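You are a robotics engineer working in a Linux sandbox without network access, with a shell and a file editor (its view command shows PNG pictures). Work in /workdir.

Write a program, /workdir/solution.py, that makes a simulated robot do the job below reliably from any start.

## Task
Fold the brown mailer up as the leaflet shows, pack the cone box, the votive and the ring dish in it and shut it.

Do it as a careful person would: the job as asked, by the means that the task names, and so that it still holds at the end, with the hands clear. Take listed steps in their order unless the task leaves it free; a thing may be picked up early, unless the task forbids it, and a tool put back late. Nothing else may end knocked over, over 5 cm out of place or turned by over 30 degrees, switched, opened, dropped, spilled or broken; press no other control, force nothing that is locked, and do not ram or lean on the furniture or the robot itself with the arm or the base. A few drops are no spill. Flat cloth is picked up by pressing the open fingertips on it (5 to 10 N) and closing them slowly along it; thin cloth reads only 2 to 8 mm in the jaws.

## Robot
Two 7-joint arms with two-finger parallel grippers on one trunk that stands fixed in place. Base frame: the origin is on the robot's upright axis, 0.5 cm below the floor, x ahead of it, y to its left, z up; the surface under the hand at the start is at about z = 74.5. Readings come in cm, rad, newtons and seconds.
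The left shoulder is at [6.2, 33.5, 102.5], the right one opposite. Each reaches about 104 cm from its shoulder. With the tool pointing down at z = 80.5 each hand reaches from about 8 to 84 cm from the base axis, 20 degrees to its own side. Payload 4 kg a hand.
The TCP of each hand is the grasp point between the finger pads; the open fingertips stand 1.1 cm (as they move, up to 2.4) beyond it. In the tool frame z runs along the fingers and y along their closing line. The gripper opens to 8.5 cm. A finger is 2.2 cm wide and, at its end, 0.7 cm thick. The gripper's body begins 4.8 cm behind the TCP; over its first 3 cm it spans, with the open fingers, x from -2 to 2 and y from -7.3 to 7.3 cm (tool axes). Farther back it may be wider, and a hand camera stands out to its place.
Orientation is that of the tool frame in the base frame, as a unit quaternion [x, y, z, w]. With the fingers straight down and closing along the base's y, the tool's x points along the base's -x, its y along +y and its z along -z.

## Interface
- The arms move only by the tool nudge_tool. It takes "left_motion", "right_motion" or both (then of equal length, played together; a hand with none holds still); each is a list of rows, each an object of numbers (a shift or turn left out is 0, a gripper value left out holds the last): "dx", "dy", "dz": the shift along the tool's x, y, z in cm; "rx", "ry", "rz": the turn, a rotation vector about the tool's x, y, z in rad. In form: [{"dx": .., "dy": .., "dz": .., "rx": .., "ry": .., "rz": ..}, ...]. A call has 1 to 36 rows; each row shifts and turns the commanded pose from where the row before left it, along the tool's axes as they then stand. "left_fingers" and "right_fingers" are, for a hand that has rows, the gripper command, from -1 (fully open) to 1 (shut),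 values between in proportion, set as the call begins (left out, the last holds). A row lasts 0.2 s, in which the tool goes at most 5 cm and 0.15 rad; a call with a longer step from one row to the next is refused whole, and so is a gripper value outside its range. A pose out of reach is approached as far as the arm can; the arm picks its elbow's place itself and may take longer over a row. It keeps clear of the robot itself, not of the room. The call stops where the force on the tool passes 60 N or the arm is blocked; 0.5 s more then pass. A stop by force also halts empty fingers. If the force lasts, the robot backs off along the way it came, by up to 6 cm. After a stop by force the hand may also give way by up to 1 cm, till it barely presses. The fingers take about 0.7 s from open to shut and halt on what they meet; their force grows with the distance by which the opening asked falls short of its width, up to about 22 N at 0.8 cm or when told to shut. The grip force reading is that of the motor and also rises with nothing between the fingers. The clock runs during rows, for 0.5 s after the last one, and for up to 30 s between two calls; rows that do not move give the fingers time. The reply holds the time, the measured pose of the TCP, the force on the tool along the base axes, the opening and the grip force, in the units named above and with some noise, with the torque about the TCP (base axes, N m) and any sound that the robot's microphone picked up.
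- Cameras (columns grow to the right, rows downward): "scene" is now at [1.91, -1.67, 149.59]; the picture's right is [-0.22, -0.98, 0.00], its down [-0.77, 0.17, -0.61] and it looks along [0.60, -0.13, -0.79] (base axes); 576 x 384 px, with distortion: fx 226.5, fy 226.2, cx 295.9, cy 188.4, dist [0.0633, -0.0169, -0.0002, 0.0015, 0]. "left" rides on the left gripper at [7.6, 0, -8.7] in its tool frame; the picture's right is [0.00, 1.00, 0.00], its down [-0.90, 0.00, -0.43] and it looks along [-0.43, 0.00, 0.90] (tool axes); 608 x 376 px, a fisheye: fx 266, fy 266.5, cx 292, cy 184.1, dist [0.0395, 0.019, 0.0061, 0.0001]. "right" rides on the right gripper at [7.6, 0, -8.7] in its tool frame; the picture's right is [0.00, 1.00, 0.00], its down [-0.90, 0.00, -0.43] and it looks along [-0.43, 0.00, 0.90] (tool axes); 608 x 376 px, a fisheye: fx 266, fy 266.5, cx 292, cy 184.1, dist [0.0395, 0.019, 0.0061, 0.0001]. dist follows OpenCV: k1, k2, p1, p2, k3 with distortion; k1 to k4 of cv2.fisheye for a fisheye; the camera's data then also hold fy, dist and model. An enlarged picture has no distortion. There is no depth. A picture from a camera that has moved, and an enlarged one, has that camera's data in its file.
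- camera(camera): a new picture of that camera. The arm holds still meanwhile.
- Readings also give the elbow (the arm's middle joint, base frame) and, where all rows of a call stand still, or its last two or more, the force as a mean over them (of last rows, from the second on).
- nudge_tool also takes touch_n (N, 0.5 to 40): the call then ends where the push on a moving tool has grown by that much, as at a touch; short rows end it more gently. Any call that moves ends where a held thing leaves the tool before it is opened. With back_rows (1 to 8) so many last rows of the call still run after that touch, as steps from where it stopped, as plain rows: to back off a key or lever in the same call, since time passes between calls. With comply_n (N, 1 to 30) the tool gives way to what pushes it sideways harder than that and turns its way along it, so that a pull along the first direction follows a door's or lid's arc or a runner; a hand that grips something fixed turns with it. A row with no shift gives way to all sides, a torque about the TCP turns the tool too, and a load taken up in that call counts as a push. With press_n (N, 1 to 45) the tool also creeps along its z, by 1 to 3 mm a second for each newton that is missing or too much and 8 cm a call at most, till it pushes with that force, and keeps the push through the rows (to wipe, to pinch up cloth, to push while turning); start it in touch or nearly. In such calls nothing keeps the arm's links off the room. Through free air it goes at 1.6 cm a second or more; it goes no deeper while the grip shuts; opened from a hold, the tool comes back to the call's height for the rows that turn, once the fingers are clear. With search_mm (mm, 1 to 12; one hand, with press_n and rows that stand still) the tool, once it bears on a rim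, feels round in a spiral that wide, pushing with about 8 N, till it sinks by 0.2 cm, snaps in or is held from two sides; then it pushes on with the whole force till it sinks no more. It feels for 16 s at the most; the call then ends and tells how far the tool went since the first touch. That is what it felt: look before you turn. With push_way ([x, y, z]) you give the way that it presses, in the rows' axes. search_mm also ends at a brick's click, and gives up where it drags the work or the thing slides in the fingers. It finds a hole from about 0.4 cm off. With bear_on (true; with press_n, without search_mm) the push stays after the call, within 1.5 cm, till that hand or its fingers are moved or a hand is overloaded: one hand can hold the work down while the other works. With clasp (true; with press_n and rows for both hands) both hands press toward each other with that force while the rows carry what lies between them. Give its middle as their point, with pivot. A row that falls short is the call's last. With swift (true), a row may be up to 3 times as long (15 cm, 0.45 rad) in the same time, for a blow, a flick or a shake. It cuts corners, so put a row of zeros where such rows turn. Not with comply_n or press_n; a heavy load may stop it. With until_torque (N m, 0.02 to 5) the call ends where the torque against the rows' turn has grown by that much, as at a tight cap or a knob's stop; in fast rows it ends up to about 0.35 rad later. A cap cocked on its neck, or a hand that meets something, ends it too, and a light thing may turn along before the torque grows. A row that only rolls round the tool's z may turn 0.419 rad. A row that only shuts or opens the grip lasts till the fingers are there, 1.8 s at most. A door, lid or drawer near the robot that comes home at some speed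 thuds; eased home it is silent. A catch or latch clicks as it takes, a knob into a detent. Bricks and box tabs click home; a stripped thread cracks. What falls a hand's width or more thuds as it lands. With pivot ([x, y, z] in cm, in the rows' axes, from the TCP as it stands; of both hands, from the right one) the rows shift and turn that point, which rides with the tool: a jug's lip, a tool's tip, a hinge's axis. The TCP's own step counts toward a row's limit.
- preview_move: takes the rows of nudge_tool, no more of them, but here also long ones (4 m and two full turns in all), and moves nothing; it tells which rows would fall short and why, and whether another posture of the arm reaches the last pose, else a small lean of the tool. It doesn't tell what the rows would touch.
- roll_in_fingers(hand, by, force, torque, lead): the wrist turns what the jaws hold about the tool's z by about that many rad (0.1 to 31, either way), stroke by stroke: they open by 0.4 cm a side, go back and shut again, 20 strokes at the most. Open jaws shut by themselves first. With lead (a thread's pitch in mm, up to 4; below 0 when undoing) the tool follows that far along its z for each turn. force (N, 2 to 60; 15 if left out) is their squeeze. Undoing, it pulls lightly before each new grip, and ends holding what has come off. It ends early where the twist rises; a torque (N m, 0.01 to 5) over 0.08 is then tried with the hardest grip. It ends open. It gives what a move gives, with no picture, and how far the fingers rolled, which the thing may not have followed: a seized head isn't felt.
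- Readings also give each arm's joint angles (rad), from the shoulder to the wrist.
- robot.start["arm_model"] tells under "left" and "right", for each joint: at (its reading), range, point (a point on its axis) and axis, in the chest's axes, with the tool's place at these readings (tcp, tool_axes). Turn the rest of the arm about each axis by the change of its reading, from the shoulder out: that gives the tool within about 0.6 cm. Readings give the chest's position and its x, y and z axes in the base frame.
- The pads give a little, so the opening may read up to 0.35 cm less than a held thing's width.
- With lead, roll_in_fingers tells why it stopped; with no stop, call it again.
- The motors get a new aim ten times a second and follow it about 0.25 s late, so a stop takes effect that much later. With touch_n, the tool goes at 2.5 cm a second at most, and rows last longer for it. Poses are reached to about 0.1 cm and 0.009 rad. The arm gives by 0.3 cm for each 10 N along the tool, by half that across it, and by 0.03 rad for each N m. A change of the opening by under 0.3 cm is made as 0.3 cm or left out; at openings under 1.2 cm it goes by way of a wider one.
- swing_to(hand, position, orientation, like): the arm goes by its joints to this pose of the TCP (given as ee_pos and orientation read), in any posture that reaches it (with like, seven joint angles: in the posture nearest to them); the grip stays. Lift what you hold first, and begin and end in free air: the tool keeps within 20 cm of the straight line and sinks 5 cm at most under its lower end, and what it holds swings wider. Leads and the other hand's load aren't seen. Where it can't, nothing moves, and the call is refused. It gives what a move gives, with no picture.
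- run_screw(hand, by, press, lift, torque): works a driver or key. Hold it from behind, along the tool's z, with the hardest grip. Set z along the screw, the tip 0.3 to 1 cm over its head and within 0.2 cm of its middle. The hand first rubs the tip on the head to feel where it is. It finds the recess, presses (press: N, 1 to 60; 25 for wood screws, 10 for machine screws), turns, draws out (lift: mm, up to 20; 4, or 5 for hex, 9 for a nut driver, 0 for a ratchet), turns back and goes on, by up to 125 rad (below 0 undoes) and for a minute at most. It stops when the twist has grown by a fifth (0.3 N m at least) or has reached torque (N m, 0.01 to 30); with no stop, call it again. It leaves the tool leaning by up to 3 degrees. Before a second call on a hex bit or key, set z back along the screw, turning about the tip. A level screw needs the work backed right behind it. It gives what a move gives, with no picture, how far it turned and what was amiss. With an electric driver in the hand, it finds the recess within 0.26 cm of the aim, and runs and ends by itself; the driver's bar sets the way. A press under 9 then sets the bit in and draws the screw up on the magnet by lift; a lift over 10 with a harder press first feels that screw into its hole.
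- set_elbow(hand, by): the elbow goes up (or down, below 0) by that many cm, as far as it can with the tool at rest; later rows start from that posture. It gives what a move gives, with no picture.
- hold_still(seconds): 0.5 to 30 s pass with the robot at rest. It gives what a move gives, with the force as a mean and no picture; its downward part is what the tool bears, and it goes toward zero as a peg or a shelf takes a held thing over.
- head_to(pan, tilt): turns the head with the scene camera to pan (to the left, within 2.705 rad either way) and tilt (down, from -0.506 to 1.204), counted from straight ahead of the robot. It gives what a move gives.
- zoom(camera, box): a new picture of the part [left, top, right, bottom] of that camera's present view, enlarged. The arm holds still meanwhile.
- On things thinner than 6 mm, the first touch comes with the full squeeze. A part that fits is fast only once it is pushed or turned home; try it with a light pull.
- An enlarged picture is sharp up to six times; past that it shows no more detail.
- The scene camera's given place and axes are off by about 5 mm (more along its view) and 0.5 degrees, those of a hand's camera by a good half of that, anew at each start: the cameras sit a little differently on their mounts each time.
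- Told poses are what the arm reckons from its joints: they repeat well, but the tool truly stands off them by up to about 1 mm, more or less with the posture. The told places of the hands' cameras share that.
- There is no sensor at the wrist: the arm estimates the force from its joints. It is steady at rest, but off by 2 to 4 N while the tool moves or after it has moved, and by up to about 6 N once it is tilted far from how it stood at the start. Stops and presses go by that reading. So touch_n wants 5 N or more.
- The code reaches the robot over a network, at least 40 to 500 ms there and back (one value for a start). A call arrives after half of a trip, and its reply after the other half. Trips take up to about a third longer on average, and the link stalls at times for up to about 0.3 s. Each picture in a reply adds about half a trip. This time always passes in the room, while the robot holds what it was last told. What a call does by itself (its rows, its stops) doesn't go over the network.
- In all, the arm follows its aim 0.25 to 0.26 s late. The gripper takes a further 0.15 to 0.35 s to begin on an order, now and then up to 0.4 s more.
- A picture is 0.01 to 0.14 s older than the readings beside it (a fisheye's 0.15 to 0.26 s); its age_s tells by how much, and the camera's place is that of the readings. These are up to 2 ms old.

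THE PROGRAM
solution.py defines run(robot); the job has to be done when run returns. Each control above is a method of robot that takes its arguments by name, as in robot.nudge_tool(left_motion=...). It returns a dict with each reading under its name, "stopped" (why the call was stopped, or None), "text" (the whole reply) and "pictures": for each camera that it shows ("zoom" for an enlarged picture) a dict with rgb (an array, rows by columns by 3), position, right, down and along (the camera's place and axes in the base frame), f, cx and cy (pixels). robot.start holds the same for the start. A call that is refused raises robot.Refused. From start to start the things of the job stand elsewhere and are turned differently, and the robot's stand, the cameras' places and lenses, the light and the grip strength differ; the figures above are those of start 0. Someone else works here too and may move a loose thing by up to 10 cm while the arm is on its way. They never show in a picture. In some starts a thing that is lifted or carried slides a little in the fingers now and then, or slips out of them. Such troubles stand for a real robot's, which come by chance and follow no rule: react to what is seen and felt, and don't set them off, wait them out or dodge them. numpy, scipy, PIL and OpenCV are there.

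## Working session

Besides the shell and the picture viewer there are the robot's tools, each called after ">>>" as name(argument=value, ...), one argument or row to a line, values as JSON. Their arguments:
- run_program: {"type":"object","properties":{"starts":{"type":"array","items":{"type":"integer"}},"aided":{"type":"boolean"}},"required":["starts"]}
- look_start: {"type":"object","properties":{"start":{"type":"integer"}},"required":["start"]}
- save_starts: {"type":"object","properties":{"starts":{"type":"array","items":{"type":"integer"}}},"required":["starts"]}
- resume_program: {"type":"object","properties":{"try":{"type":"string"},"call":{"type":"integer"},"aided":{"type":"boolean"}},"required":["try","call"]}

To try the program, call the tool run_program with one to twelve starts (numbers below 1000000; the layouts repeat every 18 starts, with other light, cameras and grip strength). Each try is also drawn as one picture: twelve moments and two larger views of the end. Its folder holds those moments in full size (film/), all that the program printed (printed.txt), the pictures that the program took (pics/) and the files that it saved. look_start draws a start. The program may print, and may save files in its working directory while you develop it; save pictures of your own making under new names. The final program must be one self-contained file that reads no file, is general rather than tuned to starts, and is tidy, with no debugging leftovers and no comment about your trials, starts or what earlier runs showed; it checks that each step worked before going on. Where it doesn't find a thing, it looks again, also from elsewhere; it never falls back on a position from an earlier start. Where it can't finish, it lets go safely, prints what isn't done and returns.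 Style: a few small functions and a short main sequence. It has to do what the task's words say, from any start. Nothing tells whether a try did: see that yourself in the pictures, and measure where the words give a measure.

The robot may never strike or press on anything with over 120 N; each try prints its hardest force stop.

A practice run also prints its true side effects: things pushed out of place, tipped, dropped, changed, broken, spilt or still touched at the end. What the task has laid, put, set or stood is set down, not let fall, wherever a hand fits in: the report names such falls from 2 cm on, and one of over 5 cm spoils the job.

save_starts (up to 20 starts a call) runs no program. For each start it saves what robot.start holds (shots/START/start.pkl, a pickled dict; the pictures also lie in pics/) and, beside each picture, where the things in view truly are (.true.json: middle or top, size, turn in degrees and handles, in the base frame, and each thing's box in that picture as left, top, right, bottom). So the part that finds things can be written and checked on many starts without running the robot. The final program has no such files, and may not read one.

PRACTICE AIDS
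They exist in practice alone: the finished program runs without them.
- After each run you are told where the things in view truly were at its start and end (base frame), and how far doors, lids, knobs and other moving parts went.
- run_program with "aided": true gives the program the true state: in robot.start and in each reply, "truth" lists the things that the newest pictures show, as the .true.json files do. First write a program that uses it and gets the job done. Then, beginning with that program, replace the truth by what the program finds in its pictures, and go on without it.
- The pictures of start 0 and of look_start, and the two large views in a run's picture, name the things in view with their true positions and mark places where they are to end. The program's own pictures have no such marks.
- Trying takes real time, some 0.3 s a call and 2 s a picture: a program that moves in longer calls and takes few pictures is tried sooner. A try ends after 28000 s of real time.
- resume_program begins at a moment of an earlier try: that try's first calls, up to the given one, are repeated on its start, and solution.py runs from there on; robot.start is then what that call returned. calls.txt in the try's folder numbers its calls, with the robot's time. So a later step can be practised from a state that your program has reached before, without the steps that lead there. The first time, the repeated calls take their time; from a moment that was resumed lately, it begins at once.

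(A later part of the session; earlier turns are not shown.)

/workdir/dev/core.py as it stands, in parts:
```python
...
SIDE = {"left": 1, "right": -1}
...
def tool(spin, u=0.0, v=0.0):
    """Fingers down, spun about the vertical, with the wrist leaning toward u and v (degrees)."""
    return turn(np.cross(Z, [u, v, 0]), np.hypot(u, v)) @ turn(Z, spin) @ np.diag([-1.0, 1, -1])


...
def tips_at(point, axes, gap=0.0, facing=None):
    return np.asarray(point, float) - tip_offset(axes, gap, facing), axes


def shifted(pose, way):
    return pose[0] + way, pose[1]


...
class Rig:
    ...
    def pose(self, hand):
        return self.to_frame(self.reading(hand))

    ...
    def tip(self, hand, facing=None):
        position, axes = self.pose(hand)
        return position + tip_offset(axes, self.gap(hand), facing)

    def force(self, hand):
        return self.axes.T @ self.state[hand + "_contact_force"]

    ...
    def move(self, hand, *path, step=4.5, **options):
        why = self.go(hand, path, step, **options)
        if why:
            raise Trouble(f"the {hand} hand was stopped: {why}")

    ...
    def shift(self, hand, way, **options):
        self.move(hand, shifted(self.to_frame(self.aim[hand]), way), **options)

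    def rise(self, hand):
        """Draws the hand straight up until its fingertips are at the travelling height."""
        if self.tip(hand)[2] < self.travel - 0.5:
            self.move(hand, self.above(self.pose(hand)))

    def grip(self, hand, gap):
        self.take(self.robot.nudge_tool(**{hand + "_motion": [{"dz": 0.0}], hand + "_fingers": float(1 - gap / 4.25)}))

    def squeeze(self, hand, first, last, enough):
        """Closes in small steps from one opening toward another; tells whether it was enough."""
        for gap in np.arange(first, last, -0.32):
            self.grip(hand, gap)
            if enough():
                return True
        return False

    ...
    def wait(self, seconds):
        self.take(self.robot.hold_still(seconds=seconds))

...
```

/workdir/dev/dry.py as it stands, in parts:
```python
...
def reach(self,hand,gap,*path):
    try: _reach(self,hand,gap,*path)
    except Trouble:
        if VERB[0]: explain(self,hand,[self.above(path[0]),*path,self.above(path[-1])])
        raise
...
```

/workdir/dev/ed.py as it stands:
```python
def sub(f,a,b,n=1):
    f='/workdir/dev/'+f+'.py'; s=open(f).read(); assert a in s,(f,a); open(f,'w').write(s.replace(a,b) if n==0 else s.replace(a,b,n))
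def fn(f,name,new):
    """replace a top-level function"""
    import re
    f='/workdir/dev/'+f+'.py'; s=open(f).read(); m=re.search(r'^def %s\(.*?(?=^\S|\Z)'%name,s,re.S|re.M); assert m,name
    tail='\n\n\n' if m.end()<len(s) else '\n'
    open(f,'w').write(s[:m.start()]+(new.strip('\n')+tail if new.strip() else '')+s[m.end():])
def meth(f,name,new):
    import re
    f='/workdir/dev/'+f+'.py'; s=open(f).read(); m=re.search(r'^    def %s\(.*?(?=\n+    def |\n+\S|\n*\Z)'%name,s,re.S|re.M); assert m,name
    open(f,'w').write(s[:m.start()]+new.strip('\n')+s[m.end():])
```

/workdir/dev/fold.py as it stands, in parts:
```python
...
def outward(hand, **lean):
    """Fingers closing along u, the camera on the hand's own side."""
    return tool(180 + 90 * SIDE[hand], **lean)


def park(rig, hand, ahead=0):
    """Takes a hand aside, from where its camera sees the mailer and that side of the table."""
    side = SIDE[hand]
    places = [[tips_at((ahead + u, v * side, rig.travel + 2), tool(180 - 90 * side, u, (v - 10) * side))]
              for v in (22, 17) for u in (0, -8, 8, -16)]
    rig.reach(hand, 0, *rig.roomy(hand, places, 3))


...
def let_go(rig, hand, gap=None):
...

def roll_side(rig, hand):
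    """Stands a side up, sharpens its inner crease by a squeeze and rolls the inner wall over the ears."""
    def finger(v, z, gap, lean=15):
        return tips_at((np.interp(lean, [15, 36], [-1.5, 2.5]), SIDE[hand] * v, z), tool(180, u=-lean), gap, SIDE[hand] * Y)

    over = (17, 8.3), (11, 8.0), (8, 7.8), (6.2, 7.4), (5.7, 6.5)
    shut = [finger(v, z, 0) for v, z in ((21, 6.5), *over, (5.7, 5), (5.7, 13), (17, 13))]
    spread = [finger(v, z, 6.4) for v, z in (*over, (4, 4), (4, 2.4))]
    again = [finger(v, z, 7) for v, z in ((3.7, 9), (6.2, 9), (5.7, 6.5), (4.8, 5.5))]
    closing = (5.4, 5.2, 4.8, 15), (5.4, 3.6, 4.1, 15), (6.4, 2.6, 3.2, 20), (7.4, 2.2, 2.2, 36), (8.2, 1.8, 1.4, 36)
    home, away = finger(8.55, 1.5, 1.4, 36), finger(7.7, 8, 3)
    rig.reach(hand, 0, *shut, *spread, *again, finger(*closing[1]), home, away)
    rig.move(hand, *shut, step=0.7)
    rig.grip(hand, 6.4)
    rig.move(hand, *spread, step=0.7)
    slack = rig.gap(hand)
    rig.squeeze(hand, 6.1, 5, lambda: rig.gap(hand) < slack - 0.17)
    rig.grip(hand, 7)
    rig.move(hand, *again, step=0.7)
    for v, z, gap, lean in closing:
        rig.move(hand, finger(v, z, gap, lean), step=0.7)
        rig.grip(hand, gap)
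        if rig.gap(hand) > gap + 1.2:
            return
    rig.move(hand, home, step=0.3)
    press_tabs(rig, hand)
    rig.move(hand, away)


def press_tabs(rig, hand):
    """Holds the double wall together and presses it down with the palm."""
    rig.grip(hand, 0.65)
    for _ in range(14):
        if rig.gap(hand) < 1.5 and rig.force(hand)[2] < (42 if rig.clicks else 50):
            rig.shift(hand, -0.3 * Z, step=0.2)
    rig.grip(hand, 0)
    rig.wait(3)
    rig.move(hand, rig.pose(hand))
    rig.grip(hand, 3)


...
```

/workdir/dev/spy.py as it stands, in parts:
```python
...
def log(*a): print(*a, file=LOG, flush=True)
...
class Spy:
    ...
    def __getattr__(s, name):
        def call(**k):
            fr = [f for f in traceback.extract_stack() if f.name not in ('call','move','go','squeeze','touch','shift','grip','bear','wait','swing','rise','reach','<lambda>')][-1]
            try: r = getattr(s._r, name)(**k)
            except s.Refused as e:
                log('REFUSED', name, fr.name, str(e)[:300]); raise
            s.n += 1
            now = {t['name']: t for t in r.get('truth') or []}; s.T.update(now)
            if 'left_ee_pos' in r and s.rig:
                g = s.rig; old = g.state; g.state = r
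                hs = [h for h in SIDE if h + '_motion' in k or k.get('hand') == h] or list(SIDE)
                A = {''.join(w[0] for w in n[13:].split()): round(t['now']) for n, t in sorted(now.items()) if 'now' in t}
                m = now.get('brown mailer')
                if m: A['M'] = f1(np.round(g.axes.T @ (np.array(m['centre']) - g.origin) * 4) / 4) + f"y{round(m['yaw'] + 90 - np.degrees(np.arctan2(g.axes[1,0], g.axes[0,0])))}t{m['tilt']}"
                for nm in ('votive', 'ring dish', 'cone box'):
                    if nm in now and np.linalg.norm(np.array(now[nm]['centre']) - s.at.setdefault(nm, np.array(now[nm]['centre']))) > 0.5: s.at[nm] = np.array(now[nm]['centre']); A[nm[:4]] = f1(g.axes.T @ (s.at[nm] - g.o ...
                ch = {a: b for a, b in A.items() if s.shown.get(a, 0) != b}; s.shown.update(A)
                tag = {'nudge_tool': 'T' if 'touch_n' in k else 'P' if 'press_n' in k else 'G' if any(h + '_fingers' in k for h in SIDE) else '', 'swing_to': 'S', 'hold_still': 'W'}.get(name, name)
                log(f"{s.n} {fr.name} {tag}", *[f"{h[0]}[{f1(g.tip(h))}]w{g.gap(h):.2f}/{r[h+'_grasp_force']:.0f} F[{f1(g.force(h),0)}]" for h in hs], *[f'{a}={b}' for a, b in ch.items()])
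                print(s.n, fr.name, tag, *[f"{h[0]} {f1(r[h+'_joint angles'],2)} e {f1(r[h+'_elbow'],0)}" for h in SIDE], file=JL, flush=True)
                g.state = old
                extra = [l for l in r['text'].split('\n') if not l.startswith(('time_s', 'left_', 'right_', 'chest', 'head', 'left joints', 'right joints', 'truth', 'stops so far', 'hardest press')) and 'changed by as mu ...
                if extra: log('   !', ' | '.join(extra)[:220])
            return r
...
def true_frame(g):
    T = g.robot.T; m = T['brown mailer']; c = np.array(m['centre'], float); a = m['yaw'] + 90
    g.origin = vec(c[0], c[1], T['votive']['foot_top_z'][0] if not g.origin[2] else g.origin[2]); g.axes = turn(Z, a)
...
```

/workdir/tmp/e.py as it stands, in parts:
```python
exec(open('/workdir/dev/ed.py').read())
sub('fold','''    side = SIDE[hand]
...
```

```bash
cd /workdir; dev/l | cut -c1-130 | sed 's/roll_side//; s/press_tabs//; s/M=.*//' | tail -n +13
```

```text
287  G l[-1.7,16.9,13.6]w6.45/0 F[1,-1,0]
288   l[-1.4,7.1,2.4]w6.57/2 F[1,-1,2] liw=45 low=84 lwt=71
289  G l[-1.5,7.1,2.5]w6.57/6 F[1,-1,1] liw=48 lwt=69
290  G l[-1.5,7.1,2.4]w6.48/10 F[1,-1,1] liw=57 low=85 lwt=61
291  G l[-1.5,7.2,2.4]w6.20/14 F[-1,1,1] liw=83 lwt=36
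292  G l[-1.5,7.1,2.5]w7.13/1 F[-0,-0,-1] liw=52 low=81 lwt=42
293   l[-1.5,8.4,5.8]w7.19/6 F[-3,6,8] lfe=87 liw=54 low=49 lwt=65
294   l[-1.5,8.0,6.0]w7.16/5 F[-0,6,8] lbe=94 lfe=89 liw=53 low=54
295  G l[-1.6,8.2,6.2]w5.24/9 F[-6,10,18] lbe=116 lfe=116 liw=35 low=60 lwt=80
296   l[-1.5,8.0,5.7]w5.55/15 F[-7,14,36] lbe=117 lfe=120 liw=-28 low=59 lwt=132
297  G l[-1.5,8.2,5.7]w4.84/16 F[-8,16,40] lbe=130 lfe=134 liw=-33 low=61 lwt=136
298   l[-1.5,8.0,5.9]w5.42/0 F[-1,-2,2] lbe=93 lfe=92 liw=-2 low=57 lwt=110 rwt=90
   ! stopped in row 2 (left hand): the force on the tool passed its limit at 64 N (the readings are from after the stop); the comm
Trouble: the left hand was stopped: stopped in row 2 (left hand): the force on the tool passed its limit at 64 N (the readings are
Error Traceback (most recent call last):
  File "solution.py", line 1101, in run
    try: trial(g)
         ~~~~~^^^
  File "solution.py", line 1107, in trial
    log((g, 'left'))
        ~~~~~~~~~^^^^^^^^^^^
  File "solution.py", line 644, in 
    rig.move(hand, finger(v, z, gap, lean), step=0.7)
    ~~~~~~~~^^^^^^^^^^^^^^^^^^^^^^^^^^^^^^^^^^^^^^^^^
  File "solution.py", line 191, in move
    raise Trouble(f"the {hand} hand was stopped: {why}")
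<run_path>.Trouble: the left hand was stopped: stopped in row 2 (left hand): the force on the tool passed its limit at 64 N (the r
```

```bash
cd /workdir; cat > tmp/e1.py <<'EOF'
exec(open('/workdir/dev/ed.py').read())
fn('fold','roll_side','''
def roll_side(rig, hand):
    """Stands a side up, sharpens its inner crease by a squeeze, and rolls the inner wall over the ears."""
    def finger(v, z, gap, lean=15):
        return tips_at((np.interp(lean, [15, 36], [-1.5, 2.5]), SIDE[hand] * v, z), tool(180, u=-lean), gap, SIDE[hand] * Y)

    over = (21, 13), (21, 6.5), (17, 8.3), (11, 8.0), (8, 7.8), (6.2, 7.4), (5.7, 6.5)
    ends = {0: [(5.7, 5), (5.7, 13)], 6.4: [(4, 4), (4, 2.4)], 5.8: [(5.7, 5.5)]}
    sweeps = {gap: [finger(v, z, gap) for v, z in (*over, *end)] for gap, end in ends.items()}
    closing = (5.4, 5.2, 4.8, 15), (5.4, 3.6, 4.1, 15), (6.4, 2.6, 3.2, 20), (7.4, 2.2, 2.2, 36), (8.2, 1.8, 1.4, 36)
    home, away = finger(8.55, 1.5, 1.4, 36), finger(7.7, 8, 3)
    rig.reach(hand, 0, *sum(sweeps.values(), []), finger(*closing[1]), home, away)
    rig.move(hand, *sweeps[0], step=0.7)
    rig.grip(hand, 6.4)
    rig.move(hand, *sweeps[6.4], step=0.7)
    slack = rig.gap(hand)
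    rig.squeeze(hand, 6.1, 5, lambda: rig.gap(hand) < slack - 0.15)
    rig.grip(hand, 7)
    rig.shift(hand, 10 * Z)
    rig.grip(hand, 5.8)
    rig.move(hand, *sweeps[5.8], step=0.7)
    for v, z, gap, lean in closing:
        rig.move(hand, finger(v, z, gap, lean), step=0.7)
        rig.grip(hand, gap)
        if rig.gap(hand) > gap + 1.2:
            return
    rig.move(hand, home, step=0.3)
    press_tabs(rig, hand)
    rig.move(hand, away)
''')
sub('fold','''    over = (21, 13), (21, 6.5), (17, 8.3), (11, 8.0), (8, 7.8), (6.2, 7.4), (5.7, 6.5)
    ends = {0: [(5.7, 5), (5.7, 13)], 6.4: [(4, 4), (4, 2.4)], 5.8: [(5.7, 5.5)]}
    sweeps = {gap: [finger(v, z, gap) for v, z in (*over, *end)] for gap, end in ends.items()}
''','''    def sweep(gap, first, *last):
        return [finger(v, z, gap) for v, z in (first, (17, 8.3), (11, 8.0), (8, 7.8), (6.2, 7.4), (5.7, 6.5), *last)]

    bend, sharpen, roll = sweep(0, (21, 5.5), (5.7, 5), (5.7, 13)), sweep(6.4, (17, 13), (4, 4), (4, 2.4)), sweep(5.8, (17, 13), (5.7, 5.5))
''')
sub('fold','*sum(sweeps.values(), [])','*bend, *sharpen, *roll')
for a,b in (('sweeps[0]','bend'),('sweeps[6.4]','sharpen'),('sweeps[5.8]','roll')): sub('fold',a,b)
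sub('fold','rig.shift(hand, 10 * Z)','rig.shift(hand, 10.5 * Z)')
EOF
python3 tmp/e1.py; sed -i 's/in_steps(\[\[\(.*\)\]\],4.0)\[0\]/in_steps([\1],4.0)/' dev/dry.py dev/dry2.py; dev/b t10 277
```

```text
(no output)
```

>>> resume_program(
  try="073_start48",
  call=277,
  aided=true,
)

```text
start 48: the program ran to its end; ended at 817 s after 54 calls; force stops 0; side effects: mailer is still touched; mailer right side is still touched; mailer right inner is still touched; picture: runs/078_start48/film.png
truly, at the start (base frame, cm): brown mailer middle [56.0, 1.7, 73.5], turned -73.0 degrees; cone box middle [81.6, -19.0, 74.3], turned 134.0 degrees; brown mailer inside top [56.4, 1.8, 73.6], turned -73.0 degrees; votive middle [70.2, 28.9, 74.4], turned 32.0 degrees; ring dish middle [56.6, -31.7, 74.2], turned -4.0 degrees; brown mailer right front ear middle [50.8, -12.4, 73.5], turned to -0.0 degrees (shut 90.0, open 0.0); drain pin middle [45.5, 30.9, 76.1], turned -76.0 degrees; drain pin middle [50.2, 32.1, 76.1], turned -76.0 degrees; brown mailer left inner wall middle [50.5, 20.2, 73.5], turned to 0.0 degrees (shut 90.0, open 0.0); drain pin middle [54.8, 33.3, 76.1], turned -76.0 degrees; brown mailer right inner wall middle [61.5, -16.9, 73.5], turned to 0.0 degrees (shut 90.0, open 0.0); brown mailer right wall top middle [60.6, -13.7, 73.5], turned to 0.0 degrees (shut 90.0, open 0.0); brown mailer left wall top middle [51.5, 17.0, 73.5], turned to 0.0 degrees (shut 90.0, open 0.0); brown mailer right outer wall middle [59.6, -10.5, 73.5], turned to 0.0 degrees (shut 90.0, open 0.0); pin block middle [50.2, 32.1, 74.4], turned -76.0 degrees; brown mailer left outer wall middle [52.4, 13.8, 73.5], turned to 0.0 degrees (shut 90.0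, open 0.0)
truly, at the end (base frame, cm): brown mailer middle [53.7, -2.8, 73.5], turned -87.0 degrees; cone box middle [81.6, -19.0, 74.3], turned 134.0 degrees; brown mailer inside top [54.1, -2.8, 73.6], turned -87.0 degrees; votive middle [70.2, 28.9, 74.4], turned 32.0 degrees; ring dish middle [56.6, -31.7, 74.2], turned -4.0 degrees; brown mailer right outer wall middle [54.1, -12.4, 76.6], turned to 89.6 degrees (shut 90.0, open 0.0); brown mailer right inner wall middle [54.1, -11.8, 76.6], turned to 90.6 degrees (shut 90.0, open 0.0); brown mailer right wall top middle [54.1, -12.1, 79.6], turned to 89.9 degrees (shut 90.0, open 0.0); brown mailer right back ear middle [57.5, -11.9, 76.5], turned to 89.5 degrees (shut 90.0, open 0.0); brown mailer left wall top middle [53.2, 6.4, 79.6], turned to 93.3 degrees (shut 90.0, open 0.0); brown mailer left outer wall middle [53.2, 6.8, 76.6], turned to 89.6 degrees (shut 90.0, open 0.0); brown mailer left inner wall middle [53.3, 6.1, 76.6], turned to 86.0 degrees (shut 90.0, open 0.0); brown mailer left front ear middle [49.8, 6.3, 76.5], turned to 89.5 degrees (shut 90.0, open 0.0); brown mailer front wall middle [47.5, -3.1, 76.5], turned to 89.1 degrees (shut 90.0, open 0.0); brown mailer left back ear middle [56.7, 6.6, 76.5], turned to 89.5 degrees (shut 90.0, open 0.0); brown mailer lid middle [60.0, -2.5, 85.6], turned to -0.4 degrees (shut 90.0, open 0.0)
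truly, parts that move: brown mailer right front ear turns from 90 (shut) to 0 (open) degrees: -0 at the start, -0 to -0 on the way, -0 at the end; brown mailer left inner wall turns from 90 (shut) to 0 (open) degrees: 0 at the start, 0 to 109.8 on the way, 86 at the end; brown mailer right inner wall turns from 90 (shut) to 0 (open) degrees: 0 at the start, 0 to 90.8 on the way, 90.6 at the end; brown mailer right wall top turns from 90 (shut) to 0 (open) degrees: 0 at the start, 0 to 91.2 on the way, 89.9 at the end; brown mailer left wall top turns from 90 (shut) to 0 (open) degrees: 0 at the start, 0 to 94.9 on the way, 93.3 at the end; brown mailer right outer wall turns from 90 (shut) to 0 (open) degrees: 0 at the start, 0 to 90.4 on the way, 89.6 at the end; brown mailer left outer wall turns from 90 (shut) to 0 (open) degrees: 0 at the start, 0 to 90.4 on the way, 89.6 at the end; brown mailer right back ear turns from 90 (shut) to 0 (open) degrees: 89.5 at the start, 89.5 to 90 on the way, 89.5 at the end
```

```bash
cd /workdir; dev/l | cut -c1-130 | sed 's/roll_side//; s/press_tabs//; s/M=.*//' | tail -n +18 | head -32
```

```text
292  G l[-1.5,7.2,2.4]w6.23/12 F[-3,0,1] liw=79 low=85 lwt=41
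293  G l[-1.7,7.1,2.6]w7.04/1 F[-0,-0,0] liw=51 low=81 lwt=43
294   l[-1.7,7.1,13.1]w7.01/0 F[-0,0,-0] lfe=87 liw=40 lwt=36
295  G l[-1.6,7.2,12.9]w5.80/0 F[0,0,-1]
296   l[-1.4,13.3,8.0]w5.80/0 F[0,1,1] liw=44 low=64 lwt=42
297   l[-1.4,8.6,5.5]w5.80/0 F[0,0,2] lfe=89 liw=58 low=81 lwt=58
298   l[-1.5,7.8,5.5]w5.80/0 F[-0,2,1] lwt=57
299  G l[-1.5,7.8,5.3]w4.87/1 F[-0,2,1] liw=60 low=85
300   l[-1.5,7.4,3.8]w4.84/1 F[0,1,1] lfe=90 liw=64 low=89 lwt=63 rwt=90
301  G l[-1.4,7.6,3.7]w4.25/3 F[-3,3,3] liw=68 low=90 lwt=64
302   l[-0.5,8.0,2.8]w4.12/0 F[1,-1,1] lbe=90 lfe=89 liw=73 low=87 lwt=70
   ! stopped in row 2 (left hand): the held thing left the tool; the commanded pose is now the measured one
303   l[-0.5,7.9,2.8]w4.12/0 F[1,-1,1]
304  G l[-0.6,8.1,2.6]w3.35/3 F[-0,0,1] lfe=90 liw=78 low=90 lwt=71
305   l[1.7,8.3,2.4]w3.25/1 F[-2,-0,2] lbe=89 lfe=89 liw=80 low=88 lwt=75
   ! stopped in row 4 (left hand): the held thing left the tool; the commanded pose is now the measured one
306   l[2.4,8.5,2.3]w3.25/1 F[-1,-2,2] liw=82 lwt=74
307  G l[2.4,8.6,2.2]w2.36/2 F[-2,1,2] lbe=90 lfe=90 liw=88 low=90 lwt=75
308   l[2.5,8.9,1.8]w2.05/1 F[-1,-3,1] lbe=89 liw=91 low=89 lwt=78
309  G l[2.5,9.0,1.9]w1.67/5 F[0,1,1] lbe=90 liw=97 lwt=74
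310   l[2.5,9.0,1.9]w1.67/4 F[0,-2,7]
311  G l[2.5,9.3,1.8]w0.96/5 F[-0,3,8] liw=110 low=90 lwt=70
312   l[2.5,9.3,1.6]w0.96/5 F[-0,3,9] liw=109 lwt=71
313   l[2.6,9.3,1.4]w0.96/5 F[-1,3,9]
314   l[2.6,9.3,1.3]w0.96/5 F[-2,3,13] liw=105 lwt=75
315   l[2.5,9.3,1.2]w0.96/5 F[-2,4,16] bw=88 liw=100 lwt=80
   ! heard: click, click
316   l[2.6,9.3,1.2]w0.96/5 F[-3,5,22] bw=89 fw=89
317   l[2.6,9.3,1.1]w0.96/6 F[-4,6,25] liw=99 lwt=81
318   l[2.6,9.3,1.1]w0.96/6 F[-5,7,31] liw=94 lwt=86
319   l[2.5,9.3,1.0]w0.96/5 F[-2,1,4] liw=92 lwt=89
   ! stopped in row 2 (left hand): the held thing left the tool; the commanded pose is now the measured one
```

```bash
cd /workdir; for s in 36 37 39 47 52; do echo -n "$s: "; dev/l 73 $s | grep -E " (l|llw|rlw|tf)=" | grep -v END | awk '{printf "%s", $1; if($2!=last) printf "(%s)", substr($2,1,7); last=$2; for(i=3;i<=NF;i++) if($i ~ "^(l|llw|rlw|tf)=") printf " %s", $i; printf "; "}' | sed 's/.*(fold_wi) llw=1/llw=1/; s/(tip_lid).*l=8[0-2]/ ... /' | cut -c1-420; echo; done; dev/l 73 47 | grep -E 'hold_wall|fold_flap|fold_wing|tip_lid' | awk '$2!=l{print $1,$2} {l=$2}' | tr '\n' ' '
```

```text
36: llw=120; 447 llw=152 l=-3; 448 llw=154; 449 llw=90; 450(park) l=-1; 477(fold_wi) l=0 rlw=125; 478 l=-3 rlw=156; 480 l=-1 rlw=92; 500 ...  tf=98; 519 l=79; 520 l=87 tf=95; 521 l=91 tf=94; 529 tf=95; 530(park) l=71 tf=102; 

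37: llw=124 l=0; 457 llw=156 l=-3; 458 llw=158; 459 llw=93 l=-1; 487 rlw=131; 488 l=-3 rlw=159; 489 rlw=160; 490 l=-1 rlw=94; 512 ...  tf=98; 532 l=87 tf=95; 533 l=91; 541 tf=96; 

39: 179(draw) l=1; 312(let_go) l=0; 423(pinch) tf=1; 424(fold_fl) l=1 tf=119; 425 tf=120; 427 l=0 tf=71; 428 tf=68; 433 l=5 tf=126; 436 l=1 tf=132; 437 l=0 tf=145; 439 l=-1 tf=146; 440 l=-3 tf=150; 441 l=-4 tf=152; 442 l=-2 tf=159; 444 l=-4 tf=80; 445(fold_wi) l=-1; 449 llw=127 l=0; 450 llw=156 l=-3; 452 llw=92; 458(let_go) l=-1; 480(fold_wi) l=0 rlw=127; 481 l=-3 rlw=159; 483 l=-1 rlw=94; 503 ... ; 523 l=88 tf=95; 524 l

47: 181(draw) l=1; 275(let_go) l=0; 412(pinch) l=-2 tf=2; 413(fold_fl) l=1 tf=121; 416 l=0 tf=72; 417 tf=69; 422 l=4 tf=126; 424 l=5 tf=127; 425 l=3 tf=134; 426 l=0 tf=146; 428 tf=148; 429 l=-3 tf=152; 430 l=-4 tf=153; 431 l=-3 tf=159; 433 l=-5 tf=81; 434(fold_wi) l=-1; 439 llw=128 l=0; 440 llw=160 l=-3; 442 llw=94; 443(park) l=-1; 470(fold_wi) rlw=125; 471 l=-3 rlw=155; 473 l=-1 rlw=91; 493 ...  tf=98; 513 l=86 tf=95; 5

52: llw=133; 479 llw=162 l=-3; 481 llw=96; 487(let_go) l=-1; 509(fold_wi) l=0 rlw=129; 510 l=-3 rlw=157; 511 rlw=156; 512 l=-1 rlw=92; 534 ...  tf=98; 554 llw=95 l=87 tf=95; 555 l=91; 

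143 hold_wall 408 fold_flap 434 fold_wing 459 hold_wall 468 fold_wing 489 tip_lid 
```

```bash
cd /workdir; cat > tmp/e1.py <<'EOF'
exec(open('/workdir/dev/ed.py').read())
sub('fold','''    home, away = finger(8.55, 1.5, 1.4, 36), finger(7.7, 8, 3)
''','''    home = finger(8.55, 1.5, 1.4, 36)
''')
sub('fold','home, away)','home)')
sub('fold','''        if rig.gap(hand) > gap + 1.2:
            return
    rig.move(hand, home, step=0.3)
    press_tabs(rig, hand)
    rig.move(hand, away)
''','''        if rig.gap(hand) > gap + 1.2 or rig.force(hand)[2] > 14:
            break
    else:
        rig.move(hand, home, step=0.3)
        press_tabs(rig, hand)
    let_go(rig, hand, rig.gap(hand) + 2)
''')
sub('fold','''    rig.wait(3)
    rig.move(hand, rig.pose(hand))
    rig.grip(hand, 3)
''','''    rig.wait(3)
''')
sub('spy',"round(t['now']) for n, t","round(t['now'], 1 if n.endswith('lid') and t['now'] > 85 else None) for n, t")
EOF
python3 tmp/e1.py
cat > dev/t11.py <<'EOF'

def trial(g):
    g.wait(0.5); true_frame(g); g.origin[2] = g.robot.T['brown mailer']['centre'][2] - 0.15; g.travel = 14
    log(g.robot.T['brown mailer lid'])
    h = 'left'
    g.shift(h, -0.9 * Z, step=0.2)
    g.rise(h); g.grip(h, 0)
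    for n in (6, 14, 24, 36, 48):
        g.move(h, tips_at((-4.5, 0, 13), outward(h, v=8)))
        g.move(h, tips_at((-4.5, 0, 6.7), outward(h, v=8)), step=0.6)
        for _ in range(14):
            if g.force(h)[2] < n: g.shift(h, -0.3 * Z, step=0.2)
        g.wait(1)
        g.shift(h, 7 * Z, step=1)
        g.wait(2)
        if g.robot.T['brown mailer lid']['now'] > 88: break
    log(g.state['text'][-300:])
    g.wait(30)
    g.travel = 21
    park(g, h)
    g.robot.camera(camera='left'); g.robot.camera(camera='right'); g.robot.camera(camera='scene')
EOF
dev/b t11 512
```

```text
(no output)
```

>>> resume_program(
  try="073_start47",
  call=512,
  aided=true,
)

```text
start 47: the program ran to its end; ended at 1426 s after 80 calls; force stops 0; side effects: none; picture: runs/079_start47/film.png
truly, at the start (base frame, cm): brown mailer middle [43.4, -7.4, 73.8], turned -67.0 degrees; cone box middle [65.3, -31.1, 74.6], turned -107.0 degrees; brown mailer inside top [43.8, -7.2, 73.9], turned -67.0 degrees; votive middle [56.4, 24.3, 74.7], turned 99.0 degrees; ring dish middle [76.2, -14.6, 74.5], turned 99.0 degrees; brown mailer left lid wing middle [56.2, 9.6, 73.8], turned to 0.0 degrees (shut 90.0, open 0.0); brown mailer left back ear middle [47.1, 7.2, 73.8], turned to 0.0 degrees (shut 90.0, open 0.0); brown mailer lid middle [60.2, -0.3, 73.8], turned to -0.0 degrees (shut 90.0, open 0.0); brown mailer back wall middle [51.9, -3.8, 73.8], turned to -0.0 degrees (shut 90.0, open 0.0); brown mailer left outer wall middle [38.5, 4.3, 73.8], turned to 0.0 degrees (shut 90.0, open 0.0); brown mailer tuck flap middle [68.2, 3.0, 73.8], turned to -0.0 degrees (shut 90.0, open 0.0); brown mailer left wall top middle [37.2, 7.4, 73.8], turned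 to 0.0 degrees (shut 90.0, open 0.0); brown mailer left inner wall middle [35.9, 10.5, 73.8], turned to 0.0 degrees (shut 90.0, open 0.0); drain pin middle [49.9, 31.4, 76.4], turned -77.0 degrees; drain pin middle [45.2, 30.4, 76.4], turned -77.0 degrees; brown mailer right inner wall middle [50.9, -25.2, 73.8], turned to 0.0 degrees (shut 90.0, open 0.0)
truly, at the end (base frame, cm): brown mailer middle [60.4, -3.7, 73.8], turned -83.0 degrees; cone box middle [56.5, -4.2, 74.9], turned -83.0 degrees; brown mailer inside top [60.8, -3.7, 73.9], turned -83.0 degrees; votive middle [61.6, 0.7, 75.0], turned 106.0 degrees; ring dish middle [62.9, -8.1, 74.8], turned 128.0 degrees; brown mailer right lid wing middle [61.4, -12.1, 81.9], turned to 91.0 degrees (shut 90.0, open 0.0); brown mailer right wall top middle [61.5, -12.9, 79.9], turned to 84.8 degrees (shut 90.0, open 0.0); brown mailer tuck flap middle [55.7, -4.3, 85.1], turned to 95.2 degrees (shut 90.0, open 0.0); brown mailer left lid wing middle [59.4, 4.5, 81.9], turned to 94.0 degrees (shut 90.0, open 0.0); brown mailer right outer wall middle [61.6, -13.3, 76.8], turned to 89.6 degrees (shut 90.0, open 0.0); brown mailer lid middle [61.8, -3.5, 83.6], turned to 51.2 degrees (shut 90.0, open 0.0); brown mailer right inner wall middle [61.5, -12.5, 76.9], turned to 94.5 degrees (shut 90.0, open 0.0); brown mailer left wall top middle [59.3, 5.5, 79.9], turned to 93.5 degrees (shut 90.0, open 0.0); drain pin middle [45.2, 30.4, 76.4], turned -77.0 degrees; drain pin middle [49.9, 31.4, 76.4], turned -77.0 degrees; brown mailer left outer wall middle [59.3, 5.8, 76.8], turned to 89.6 degrees (shut 90.0, open 0.0)
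truly, parts that move: brown mailer left lid wing turns from 90 (shut) to 0 (open) degrees: 0 at the start, 0 to 160.2 on the way, 94 at the end; brown mailer left back ear turns from 90 (shut) to 0 (open) degrees: 0 at the start, 0 to 155.4 on the way, 89.5 at the end; brown mailer lid turns from 90 (shut) to 0 (open) degrees: -0 at the start, -4.9 to 85.4 on the way, 51.2 at the end; brown mailer back wall turns from 90 (shut) to 0 (open) degrees: -0 at the start, -0 to 91.3 on the way, 90.9 at the end; brown mailer left outer wall turns from 90 (shut) to 0 (open) degrees: 0 at the start, 0 to 90.4 on the way, 89.6 at the end; brown mailer tuck flap turns from 90 (shut) to 0 (open) degrees: -0 at the start, -0 to 159.2 on the way, 95.2 at the end; brown mailer left wall top turns from 90 (shut) to 0 (open) degrees: 0 at the start, 0 to 97.8 on the way, 93.5 at the end; brown mailer left inner wall turns from 90 (shut) to 0 (open) degrees: 0 at the start, 0 to 106.4 on the way, 85.9 at the end
```

```bash
cd /workdir; dev/l | sed 's/trial//; s/ r\[[^F]*F[^]]*\]//' | cut -c1-330
```

```text
/workdir/runs/079_start47
513  W l[-3.1,0.0,6.3]w8.48/1 F[-2,0,1] bw=91 fw=90 lfe=90 liw=86 llw=94 lwt=94 l=80 riw=94 rlw=91 rwt=85 tf=98 M=0.0,0.0,-0.8y0t0
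{'name': 'brown mailer lid', 'centre': [54.0, -4.6, 80.8], 'moves': 'turns', 'axis': [0.2, -0.98, 0.0], 'pivot': [59.8, -3.4, 79.9], 'now': 79.9, 'shut_open': [90.0, 0.0]}
514   l[-3.0,0.0,6.6]w8.56/2 F[-1,-0,5] l=85.4 tf=96 M=0.0,0.0,0.2y0t0
515   l[-3.0,-0.1,15.3]w8.48/0 F[-0,-1,-0] l=50 tf=95
516  G l[-2.9,-0.2,14.0]w0.00/26 F[-0,-1,0] M=0.2,0.0,0.2y0t0
517   l[-4.5,0.0,12.9]w0.00/27 F[-1,-0,2] l=56 rfe=90
518   l[-4.6,-0.1,6.8]w0.00/27 F[-1,-0,6] fw=91 l=84 tf=71 M=2.2,-0.2,0.2y-1t0 voti=4.8,4.0,1.4t0 ring=4.7,-4.7,1.2t0 cone=-1.1,-0.1,1.3t0
519  W l[-4.6,-0.1,6.8]w0.00/26 F[-1,-0,6]
520   l[-4.5,0.0,13.7]w0.00/26 F[-1,-1,-0] l=51 tf=80
521  W l[-4.5,0.0,13.6]w0.00/27 F[-1,-1,0]
522   l[-4.5,-0.1,13.0]w0.00/27 F[-1,-1,1]
523   l[-4.5,-0.1,7.4]w0.00/27 F[-4,3,13] l=63 tf=99 M=2.8,-0.2,0.2y-1t0
524   l[-4.4,-0.1,7.4]w0.00/27 F[-5,5,18]
525  W l[-4.4,-0.1,7.4]w0.00/26 F[-4,4,18] l=64
526   l[-4.5,0.0,13.3]w0.00/27 F[-2,-1,0] l=51 tf=95
527  W l[-4.5,0.0,13.3]w0.00/26 F[-2,-1,0]
528   l[-4.5,0.0,12.9]w0.00/26 F[-1,-2,1]
529   l[-4.5,0.0,6.6]w0.00/26 F[-2,-2,3] l=62 tf=97 M=3.8,-0.2,0.2y-2t0 voti=6.2,3.9,1.4t0 ring=5.9,-4.8,1.2t0 cone=0.1,0.0,1.3t0
530   l[-4.5,-0.1,6.3]w0.00/26 F[-2,-1,3] tf=96 M=4.0,-0.2,0.2y-2t0
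531   l[-4.5,-0.1,6.1]w0.00/26 F[-2,-1,3] M=4.0,-0.2,0.2y-3t0
532   l[-4.5,-0.1,5.8]w0.00/26 F[-2,-1,3] l=63 M=4.2,-0.2,0.2y-3t0
533   l[-4.5,-0.1,5.4]w0.00/27 F[-3,-1,2] l=64 M=4.5,-0.2,0.2y-3t0 voti=7.0,3.8,1.4t0 ring=6.6,-5.0,1.2t0 cone=0.8,-0.1,1.3t0
534   l[-4.5,-0.1,5.1]w0.00/27 F[-2,-1,2] l=65 M=4.8,-0.5,0.2y-3t0
535   l[-4.5,0.0,4.8]w0.00/26 F[-3,-1,2] l=66 M=4.8,-0.2,0.2y-4t0
536   l[-4.5,0.0,4.5]w0.00/27 F[-3,-1,3] M=5.0,-0.2,0.2y-4t0
537   l[-4.6,0.0,4.2]w0.00/27 F[-2,-1,2] l=67 tf=95 M=5.2,-0.5,0.2y-4t0 voti=7.5,3.7,1.4t0 cone=1.4,-0.1,1.3t0
538   l[-4.5,0.0,4.0]w0.00/27 F[-2,-1,3] l=68 tf=94 M=5.5,-0.5,0.2y-4t0 ring=7.3,-5.1,1.2t0
539   l[-4.5,-0.1,3.6]w0.00/26 F[-2,-1,3] l=69
540   l[-4.5,-0.1,3.4]w0.00/27 F[-2,-1,3] l=70 tf=93 M=5.8,-0.5,0.2y-4t0
541   l[-4.5,-0.1,3.0]w0.00/27 F[-2,-1,3] tf=92 M=5.8,-0.5,0.2y-5t0 voti=8.0,3.7,1.4t0 cone=1.9,-0.1,1.3t0
542   l[-4.6,-0.1,2.7]w0.00/26 F[-2,-0,3] l=71 tf=91 M=6.0,-0.5,0.2y-5t0
543   l[-4.5,-0.1,2.4]w0.00/26 F[-2,-1,3] l=72 M=6.2,-0.5,0.2y-5t0 ring=7.9,-5.4,1.2t0
544  W l[-4.5,-0.1,2.4]w0.00/26 F[-2,-1,3]
545   l[-4.5,-0.1,9.5]w0.00/26 F[-0,-2,-0] l=51
546  W l[-4.5,-0.1,9.4]w0.00/26 F[-0,-2,-0]
547   l[-4.5,0.0,12.9]w0.00/26 F[-1,-0,-0]
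548   l[-4.5,0.0,6.6]w0.00/27 F[-1,-1,2]
549   l[-4.4,-0.1,6.3]w0.00/26 F[-1,-1,2]
550   l[-4.5,-0.1,6.0]w0.00/27 F[-1,-1,2]
551   l[-4.5,-0.1,5.7]w0.00/27 F[-0,-1,2]
552   l[-4.4,-0.1,5.4]w0.00/27 F[-1,-1,2]
553   l[-4.5,-0.1,5.1]w0.00/27 F[-1,-1,2]
554   l[-4.5,-0.1,4.7]w0.00/27 F[-1,-1,2]
555   l[-4.5,-0.1,4.5]w0.00/27 F[-1,-0,2]
556   l[-4.5,-0.1,4.1]w0.00/26 F[-1,0,2]
557   l[-4.5,-0.1,3.9]w0.00/26 F[-0,-0,2]
558   l[-4.5,-0.1,3.6]w0.00/27 F[-1,-0,2] l=52 tf=92
559   l[-4.5,-0.1,3.3]w0.00/26 F[-1,-1,2] l=53 tf=96
560   l[-4.5,-0.1,3.0]w0.00/27 F[-1,-1,2] l=54 tf=97
561   l[-4.5,-0.1,2.7]w0.00/27 F[-1,-1,2] M=6.5,-0.5,0.2y-5t0 cone=2.5,-0.2,1.3t0
562   l[-4.6,-0.1,2.3]w0.00/27 F[-1,-1,2] l=56 row=90 tf=99
563  W l[-4.5,-0.1,2.3]w0.00/26 F[-1,-1,2]
564   l[-4.4,0.0,9.4]w0.00/27 F[-0,-1,0] l=51 tf=95
565  W l[-4.5,0.0,9.4]w0.00/26 F[-0,-1,0]
566   l[-4.5,-0.1,12.9]w0.00/27 F[0,-1,0]
567   l[-4.4,-0.1,6.6]w0.00/27 F[-1,-0,2]
568   l[-4.5,-0.1,6.3]w0.00/27 F[-1,-0,2]
569   l[-4.5,-0.1,6.0]w0.00/26 F[-1,-0,1]
570   l[-4.5,-0.1,5.7]w0.00/27 F[-1,-0,2]
571   l[-4.5,-0.1,5.4]w0.00/27 F[-1,-1,2]
572   l[-4.5,-0.1,5.0]w0.00/26 F[-1,-1,1]
573   l[-4.5,-0.1,4.7]w0.00/26 F[-2,-1,2]
574   l[-4.5,-0.1,4.5]w0.00/26 F[-2,-1,2]
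575   l[-4.5,-0.1,4.2]w0.00/27 F[-2,-1,2]
576   l[-4.5,-0.1,3.8]w0.00/27 F[-2,-1,1]
577   l[-4.5,-0.1,3.7]w0.00/27 F[-2,-1,1]
578   l[-4.5,-0.1,3.2]w0.00/27 F[-2,-1,1]
579   l[-4.5,-0.1,3.0]w0.00/27 F[-1,-1,1]
580   l[-4.5,-0.1,2.7]w0.00/27 F[-2,-2,2] l=52 tf=96 voti=8.6,3.6,1.4t0
581   l[-4.5,-0.1,2.4]w0.00/27 F[-1,-1,2] l=53 tf=98
582  W l[-4.5,-0.1,2.4]w0.00/26 F[-1,-1,2]
583   l[-4.5,-0.1,9.4]w0.00/26 F[-1,-1,0] l=51 tf=95
584  W l[-4.5,-0.1,9.4]w0.00/26 F[-1,-1,0]
 0.26, 0.32]
right_gripper_width: 0.0
right_grasp_force: 26.4
right_joint angles: [0.021, 0.574, -0.211, 1.258, -0.012, 1.318, 1.566]
right_elbow: [28.7, -33.09, 137.9]
chest position: [0.0, 0.02, 102.49]
chest axes: [[1.0, 0.0, 0.0], [0.0, 1.0, 0.0], [0.0, 0.0, 1.0]]
head pan, tilt: [-0.002, 1.019]
585  W l[-4.5,-0.1,9.4]w0.00/26 F[-1,-1,0]
586 park  l[-4.5,-0.1,20.9]w0.00/27 F[-0,1,-1]
   room 6.7 2 [ 0.06  0.36 -0.21  1.64 -0.13  1.06  1.16]
587 park S l[-2.3,11.0,21.9]w0.00/27 F[-1,-1,1] low=90
588 park S l[0.0,22.0,23.0]w0.00/27 F[-1,-1,0] rbe=90
589 park  l[0.1,22.1,23.0]w0.00/26 F[-1,-1,0]
```

```bash
cd /workdir; cat > dev/t11.py <<'EOF'

def trial(g):
    g.wait(0.5); true_frame(g); g.origin[2] = g.robot.T['brown mailer']['centre'][2] - 0.15; g.travel = 14
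    h = 'left'
    top = shifted(g.pose(h), -0.3 * Z)
    for n, t in ((6, 1), (14, 1), (30, 1), (30, 20), (45, 1), (45, 20)):
        g.shift(h, -1.2 * Z - n / 14 * Z, step=0.2)
        for _ in range(8):
            if g.force(h)[2] < n: g.shift(h, -0.5 * Z, step=0.2)
        g.wait(t)
        log('**', n, t, g.force(h), g.tip(h), [g.robot.T['brown mailer ' + k]['now'] for k in ('lid', 'tuck flap', 'left lid wing', 'right lid wing', 'front wall', 'back wall')])
        g.move(h, top, step=0.15)
        g.wait(3)
        log('** ->', g.robot.T['brown mailer lid']['now'])
        if g.robot.T['brown mailer lid']['now'] > 88: break
EOF
dev/b t11 512
```

```text
(no output)
```

>>> resume_program(
  try="073_start47",
  call=512,
  aided=true,
)

```text
start 47: the program ran to its end; ended at 1345 s after 19 calls; force stops 0; side effects: none; picture: runs/080_start47/film.png
truly, at the start (base frame, cm): brown mailer middle [43.4, -7.4, 73.8], turned -67.0 degrees; cone box middle [65.3, -31.1, 74.6], turned -107.0 degrees; brown mailer inside top [43.8, -7.2, 73.9], turned -67.0 degrees; votive middle [56.4, 24.3, 74.7], turned 99.0 degrees; ring dish middle [76.2, -14.6, 74.5], turned 99.0 degrees; brown mailer left lid wing middle [56.2, 9.6, 73.8], turned to 0.0 degrees (shut 90.0, open 0.0); brown mailer left back ear middle [47.1, 7.2, 73.8], turned to 0.0 degrees (shut 90.0, open 0.0); brown mailer lid middle [60.2, -0.3, 73.8], turned to -0.0 degrees (shut 90.0, open 0.0); brown mailer back wall middle [51.9, -3.8, 73.8], turned to -0.0 degrees (shut 90.0, open 0.0); brown mailer left outer wall middle [38.5, 4.3, 73.8], turned to 0.0 degrees (shut 90.0, open 0.0); brown mailer tuck flap middle [68.2, 3.0, 73.8], turned to -0.0 degrees (shut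 90.0, open 0.0); brown mailer left wall top middle [37.2, 7.4, 73.8], turned to 0.0 degrees (shut 90.0, open 0.0); brown mailer left inner wall middle [35.9, 10.5, 73.8], turned to 0.0 degrees (shut 90.0, open 0.0); drain pin middle [49.9, 31.4, 76.4], turned -77.0 degrees; drain pin middle [45.2, 30.4, 76.4], turned -77.0 degrees; brown mailer right inner wall middle [50.9, -25.2, 73.8], turned to 0.0 degrees (shut 90.0, open 0.0)
truly, at the end (base frame, cm): brown mailer middle [53.9, -4.7, 73.8], turned -78.0 degrees; brown mailer lid middle [54.0, -4.7, 79.6], turned to 90.9 degrees (shut 90.0, open 0.0); brown mailer tuck flap middle [48.4, -5.8, 76.7], turned to 93.9 degrees (shut 90.0, open 0.0); brown mailer front wall middle [47.9, -6.0, 76.8], turned to 89.3 degrees (shut 90.0, open 0.0); brown mailer left wall top middle [52.1, 4.4, 79.9], turned to 93.5 degrees (shut 90.0, open 0.0); brown mailer left lid wing middle [52.3, 3.4, 77.4], turned to 94.0 degrees (shut 90.0, open 0.0); brown mailer right wall top middle [55.8, -13.8, 79.9], turned to 84.8 degrees (shut 90.0, open 0.0); brown mailer right lid wing middle [55.6, -13.0, 77.4], turned to 91.1 degrees (shut 90.0, open 0.0); brown mailer left front ear middle [48.7, 3.7, 76.7], turned to 89.5 degrees (shut 90.0, open 0.0); brown mailer left inner wall middle [52.2, 4.0, 76.8], turned to 85.8 degrees (shut 90.0, open 0.0); brown mailer back wall middle [59.9, -3.5, 76.8], turned to 91.2 degrees (shut 90.0, open 0.0); brown mailer right inner wall middle [55.7, -13.4, 76.9], turned to 94.5 degrees (shut 90.0, open 0.0); brown mailer left outer wall middle [52.0, 4.7, 76.8], turned to 89.6 degrees (shut 90.0, open 0.0); brown mailer right outer wall middle [55.9, -14.1, 76.8], turned to 89.6 degrees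 (shut 90.0, open 0.0); drain pin middle [45.2, 30.4, 76.4], turned -77.0 degrees; drain pin middle [40.5, 29.3, 76.4], turned -77.0 degrees
truly, parts that move: brown mailer left lid wing turns from 90 (shut) to 0 (open) degrees: 0 at the start, 0 to 94.1 on the way, 94 at the end; brown mailer left back ear turns from 90 (shut) to 0 (open) degrees: 0 at the start, 0 to 0 on the way, 0 at the end; brown mailer lid turns from 90 (shut) to 0 (open) degrees: -0 at the start, -0 to 91.1 on the way, 90.9 at the end; brown mailer back wall turns from 90 (shut) to 0 (open) degrees: -0 at the start, -0 to 91.3 on the way, 91.2 at the end; brown mailer left outer wall turns from 90 (shut) to 0 (open) degrees: 0 at the start, 0 to 89.6 on the way, 89.6 at the end; brown mailer tuck flap turns from 90 (shut) to 0 (open) degrees: -0 at the start, -0 to 98.2 on the way, 93.9 at the end; brown mailer left wall top turns from 90 (shut) to 0 (open) degrees: 0 at the start, 0 to 93.5 on the way, 93.5 at the end; brown mailer left inner wall turns from 90 (shut) to 0 (open) degrees: 0 at the start, 0 to 85.8 on the way, 85.8 at the end
```

```bash
cd /workdir; dev/l | grep -E '\*\*|!|Tr|Err' | cut -c1-230; dev/l 66 | grep -E ' l=|W' | tail -22 | sed 's/ r\[[^F]*F[^]]*\]//' | cut -c1-120
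```

```text
** 6 1 [0.16 1.7  6.  ] [-2.83 -0.04  6.07] [91.0, 92.7, 94.1, 91.1, 89.3, 91.3]
** -> 83.2
** 14 1 [ 2.39  3.07 15.7 ] [-2.5  -0.13  5.91] [91.0, 92.8, 94.1, 91.1, 89.3, 91.3]
** -> 82.4
** 30 1 [-2.48  7.07 36.7 ] [-2.24 -0.18  5.72] [91.0, 92.8, 94.0, 91.1, 89.3, 91.3]
** -> 80.9
** 30 20 [-0.17  5.45 33.6 ] [-2.26 -0.16  5.71] [91.1, 93.8, 94.0, 91.1, 89.3, 91.3]
** -> 90.9
350 trial W l[0.5,22.0,22.1]w3.00 F[-0,-1,-1] bw=91 fw=89 liw=101 llw=95 lwt=78 l=92 rfe=90 riw=86 rlw=92 row=90 rwt=93 
352 trial W l[0.5,22.0,22.1]w3.00 F[-0,-1,-1] fw=90
353 trial  l=82
354 trial W l[0.5,22.0,22.1]w3.00 F[-0,-1,-1]
355 trial  l=92
356 trial W l[0.5,22.0,22.1]w3.00 F[-0,-1,-1]
357 trial  l=89
358 trial W l[0.5,22.0,22.1]w3.00 F[-0,-1,-1]
359 trial  l=92
360 trial W l[0.4,22.0,22.1]w3.00 F[-0,-1,-1]
361 trial  l=91
362 trial W l[0.5,22.0,22.1]w3.00 F[-0,-1,-1]
363 trial  l=92
364 trial W l[0.4,22.0,22.1]w3.00 F[-0,-1,-1]
365 trial  l=91
366 trial W l[0.5,22.0,22.1]w3.00 F[-0,-1,-1]
367 trial  l=92
368 trial W l[0.4,22.0,22.1]w3.00 F[-0,-1,-1]
369 trial  l=91
370 trial W l[0.5,22.0,22.1]w3.00 F[-0,-1,-1]
372 trial W l[0.5,22.0,22.1]w3.00 F[-0,-1,-1]
```

```bash
cd /workdir; cat > dev/t11.py <<'EOF'

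def trial(g):
    g.wait(0.5); true_frame(g); g.origin[2] = g.robot.T['brown mailer']['centre'][2] - 0.15; g.travel = 14
    h = 'left'
    top = shifted(g.pose(h), -0.3 * Z)
    def show(*a): log('**', *a, g.force(h), g.tip(h), [g.robot.T['brown mailer ' + k]['now'] for k in ('lid', 'tuck flap', 'front wall', 'back wall')])
    for d, t in ((0.8, 30), (1.5, 10), (1.5, 30), (1.5, 30), (3, 30)):
        g.shift(h, -d * Z, step=0.2)
        show(d)
        g.wait(t)
        show(t)
        g.move(h, top, step=0.15)
        show('->')
        g.wait(3)
        show('->')
        if g.robot.T['brown mailer lid']['now'] > 88: break
    for _ in range(3):
        g.wait(30); show()
EOF
dev/b t11 512
```

```text
(no output)
```

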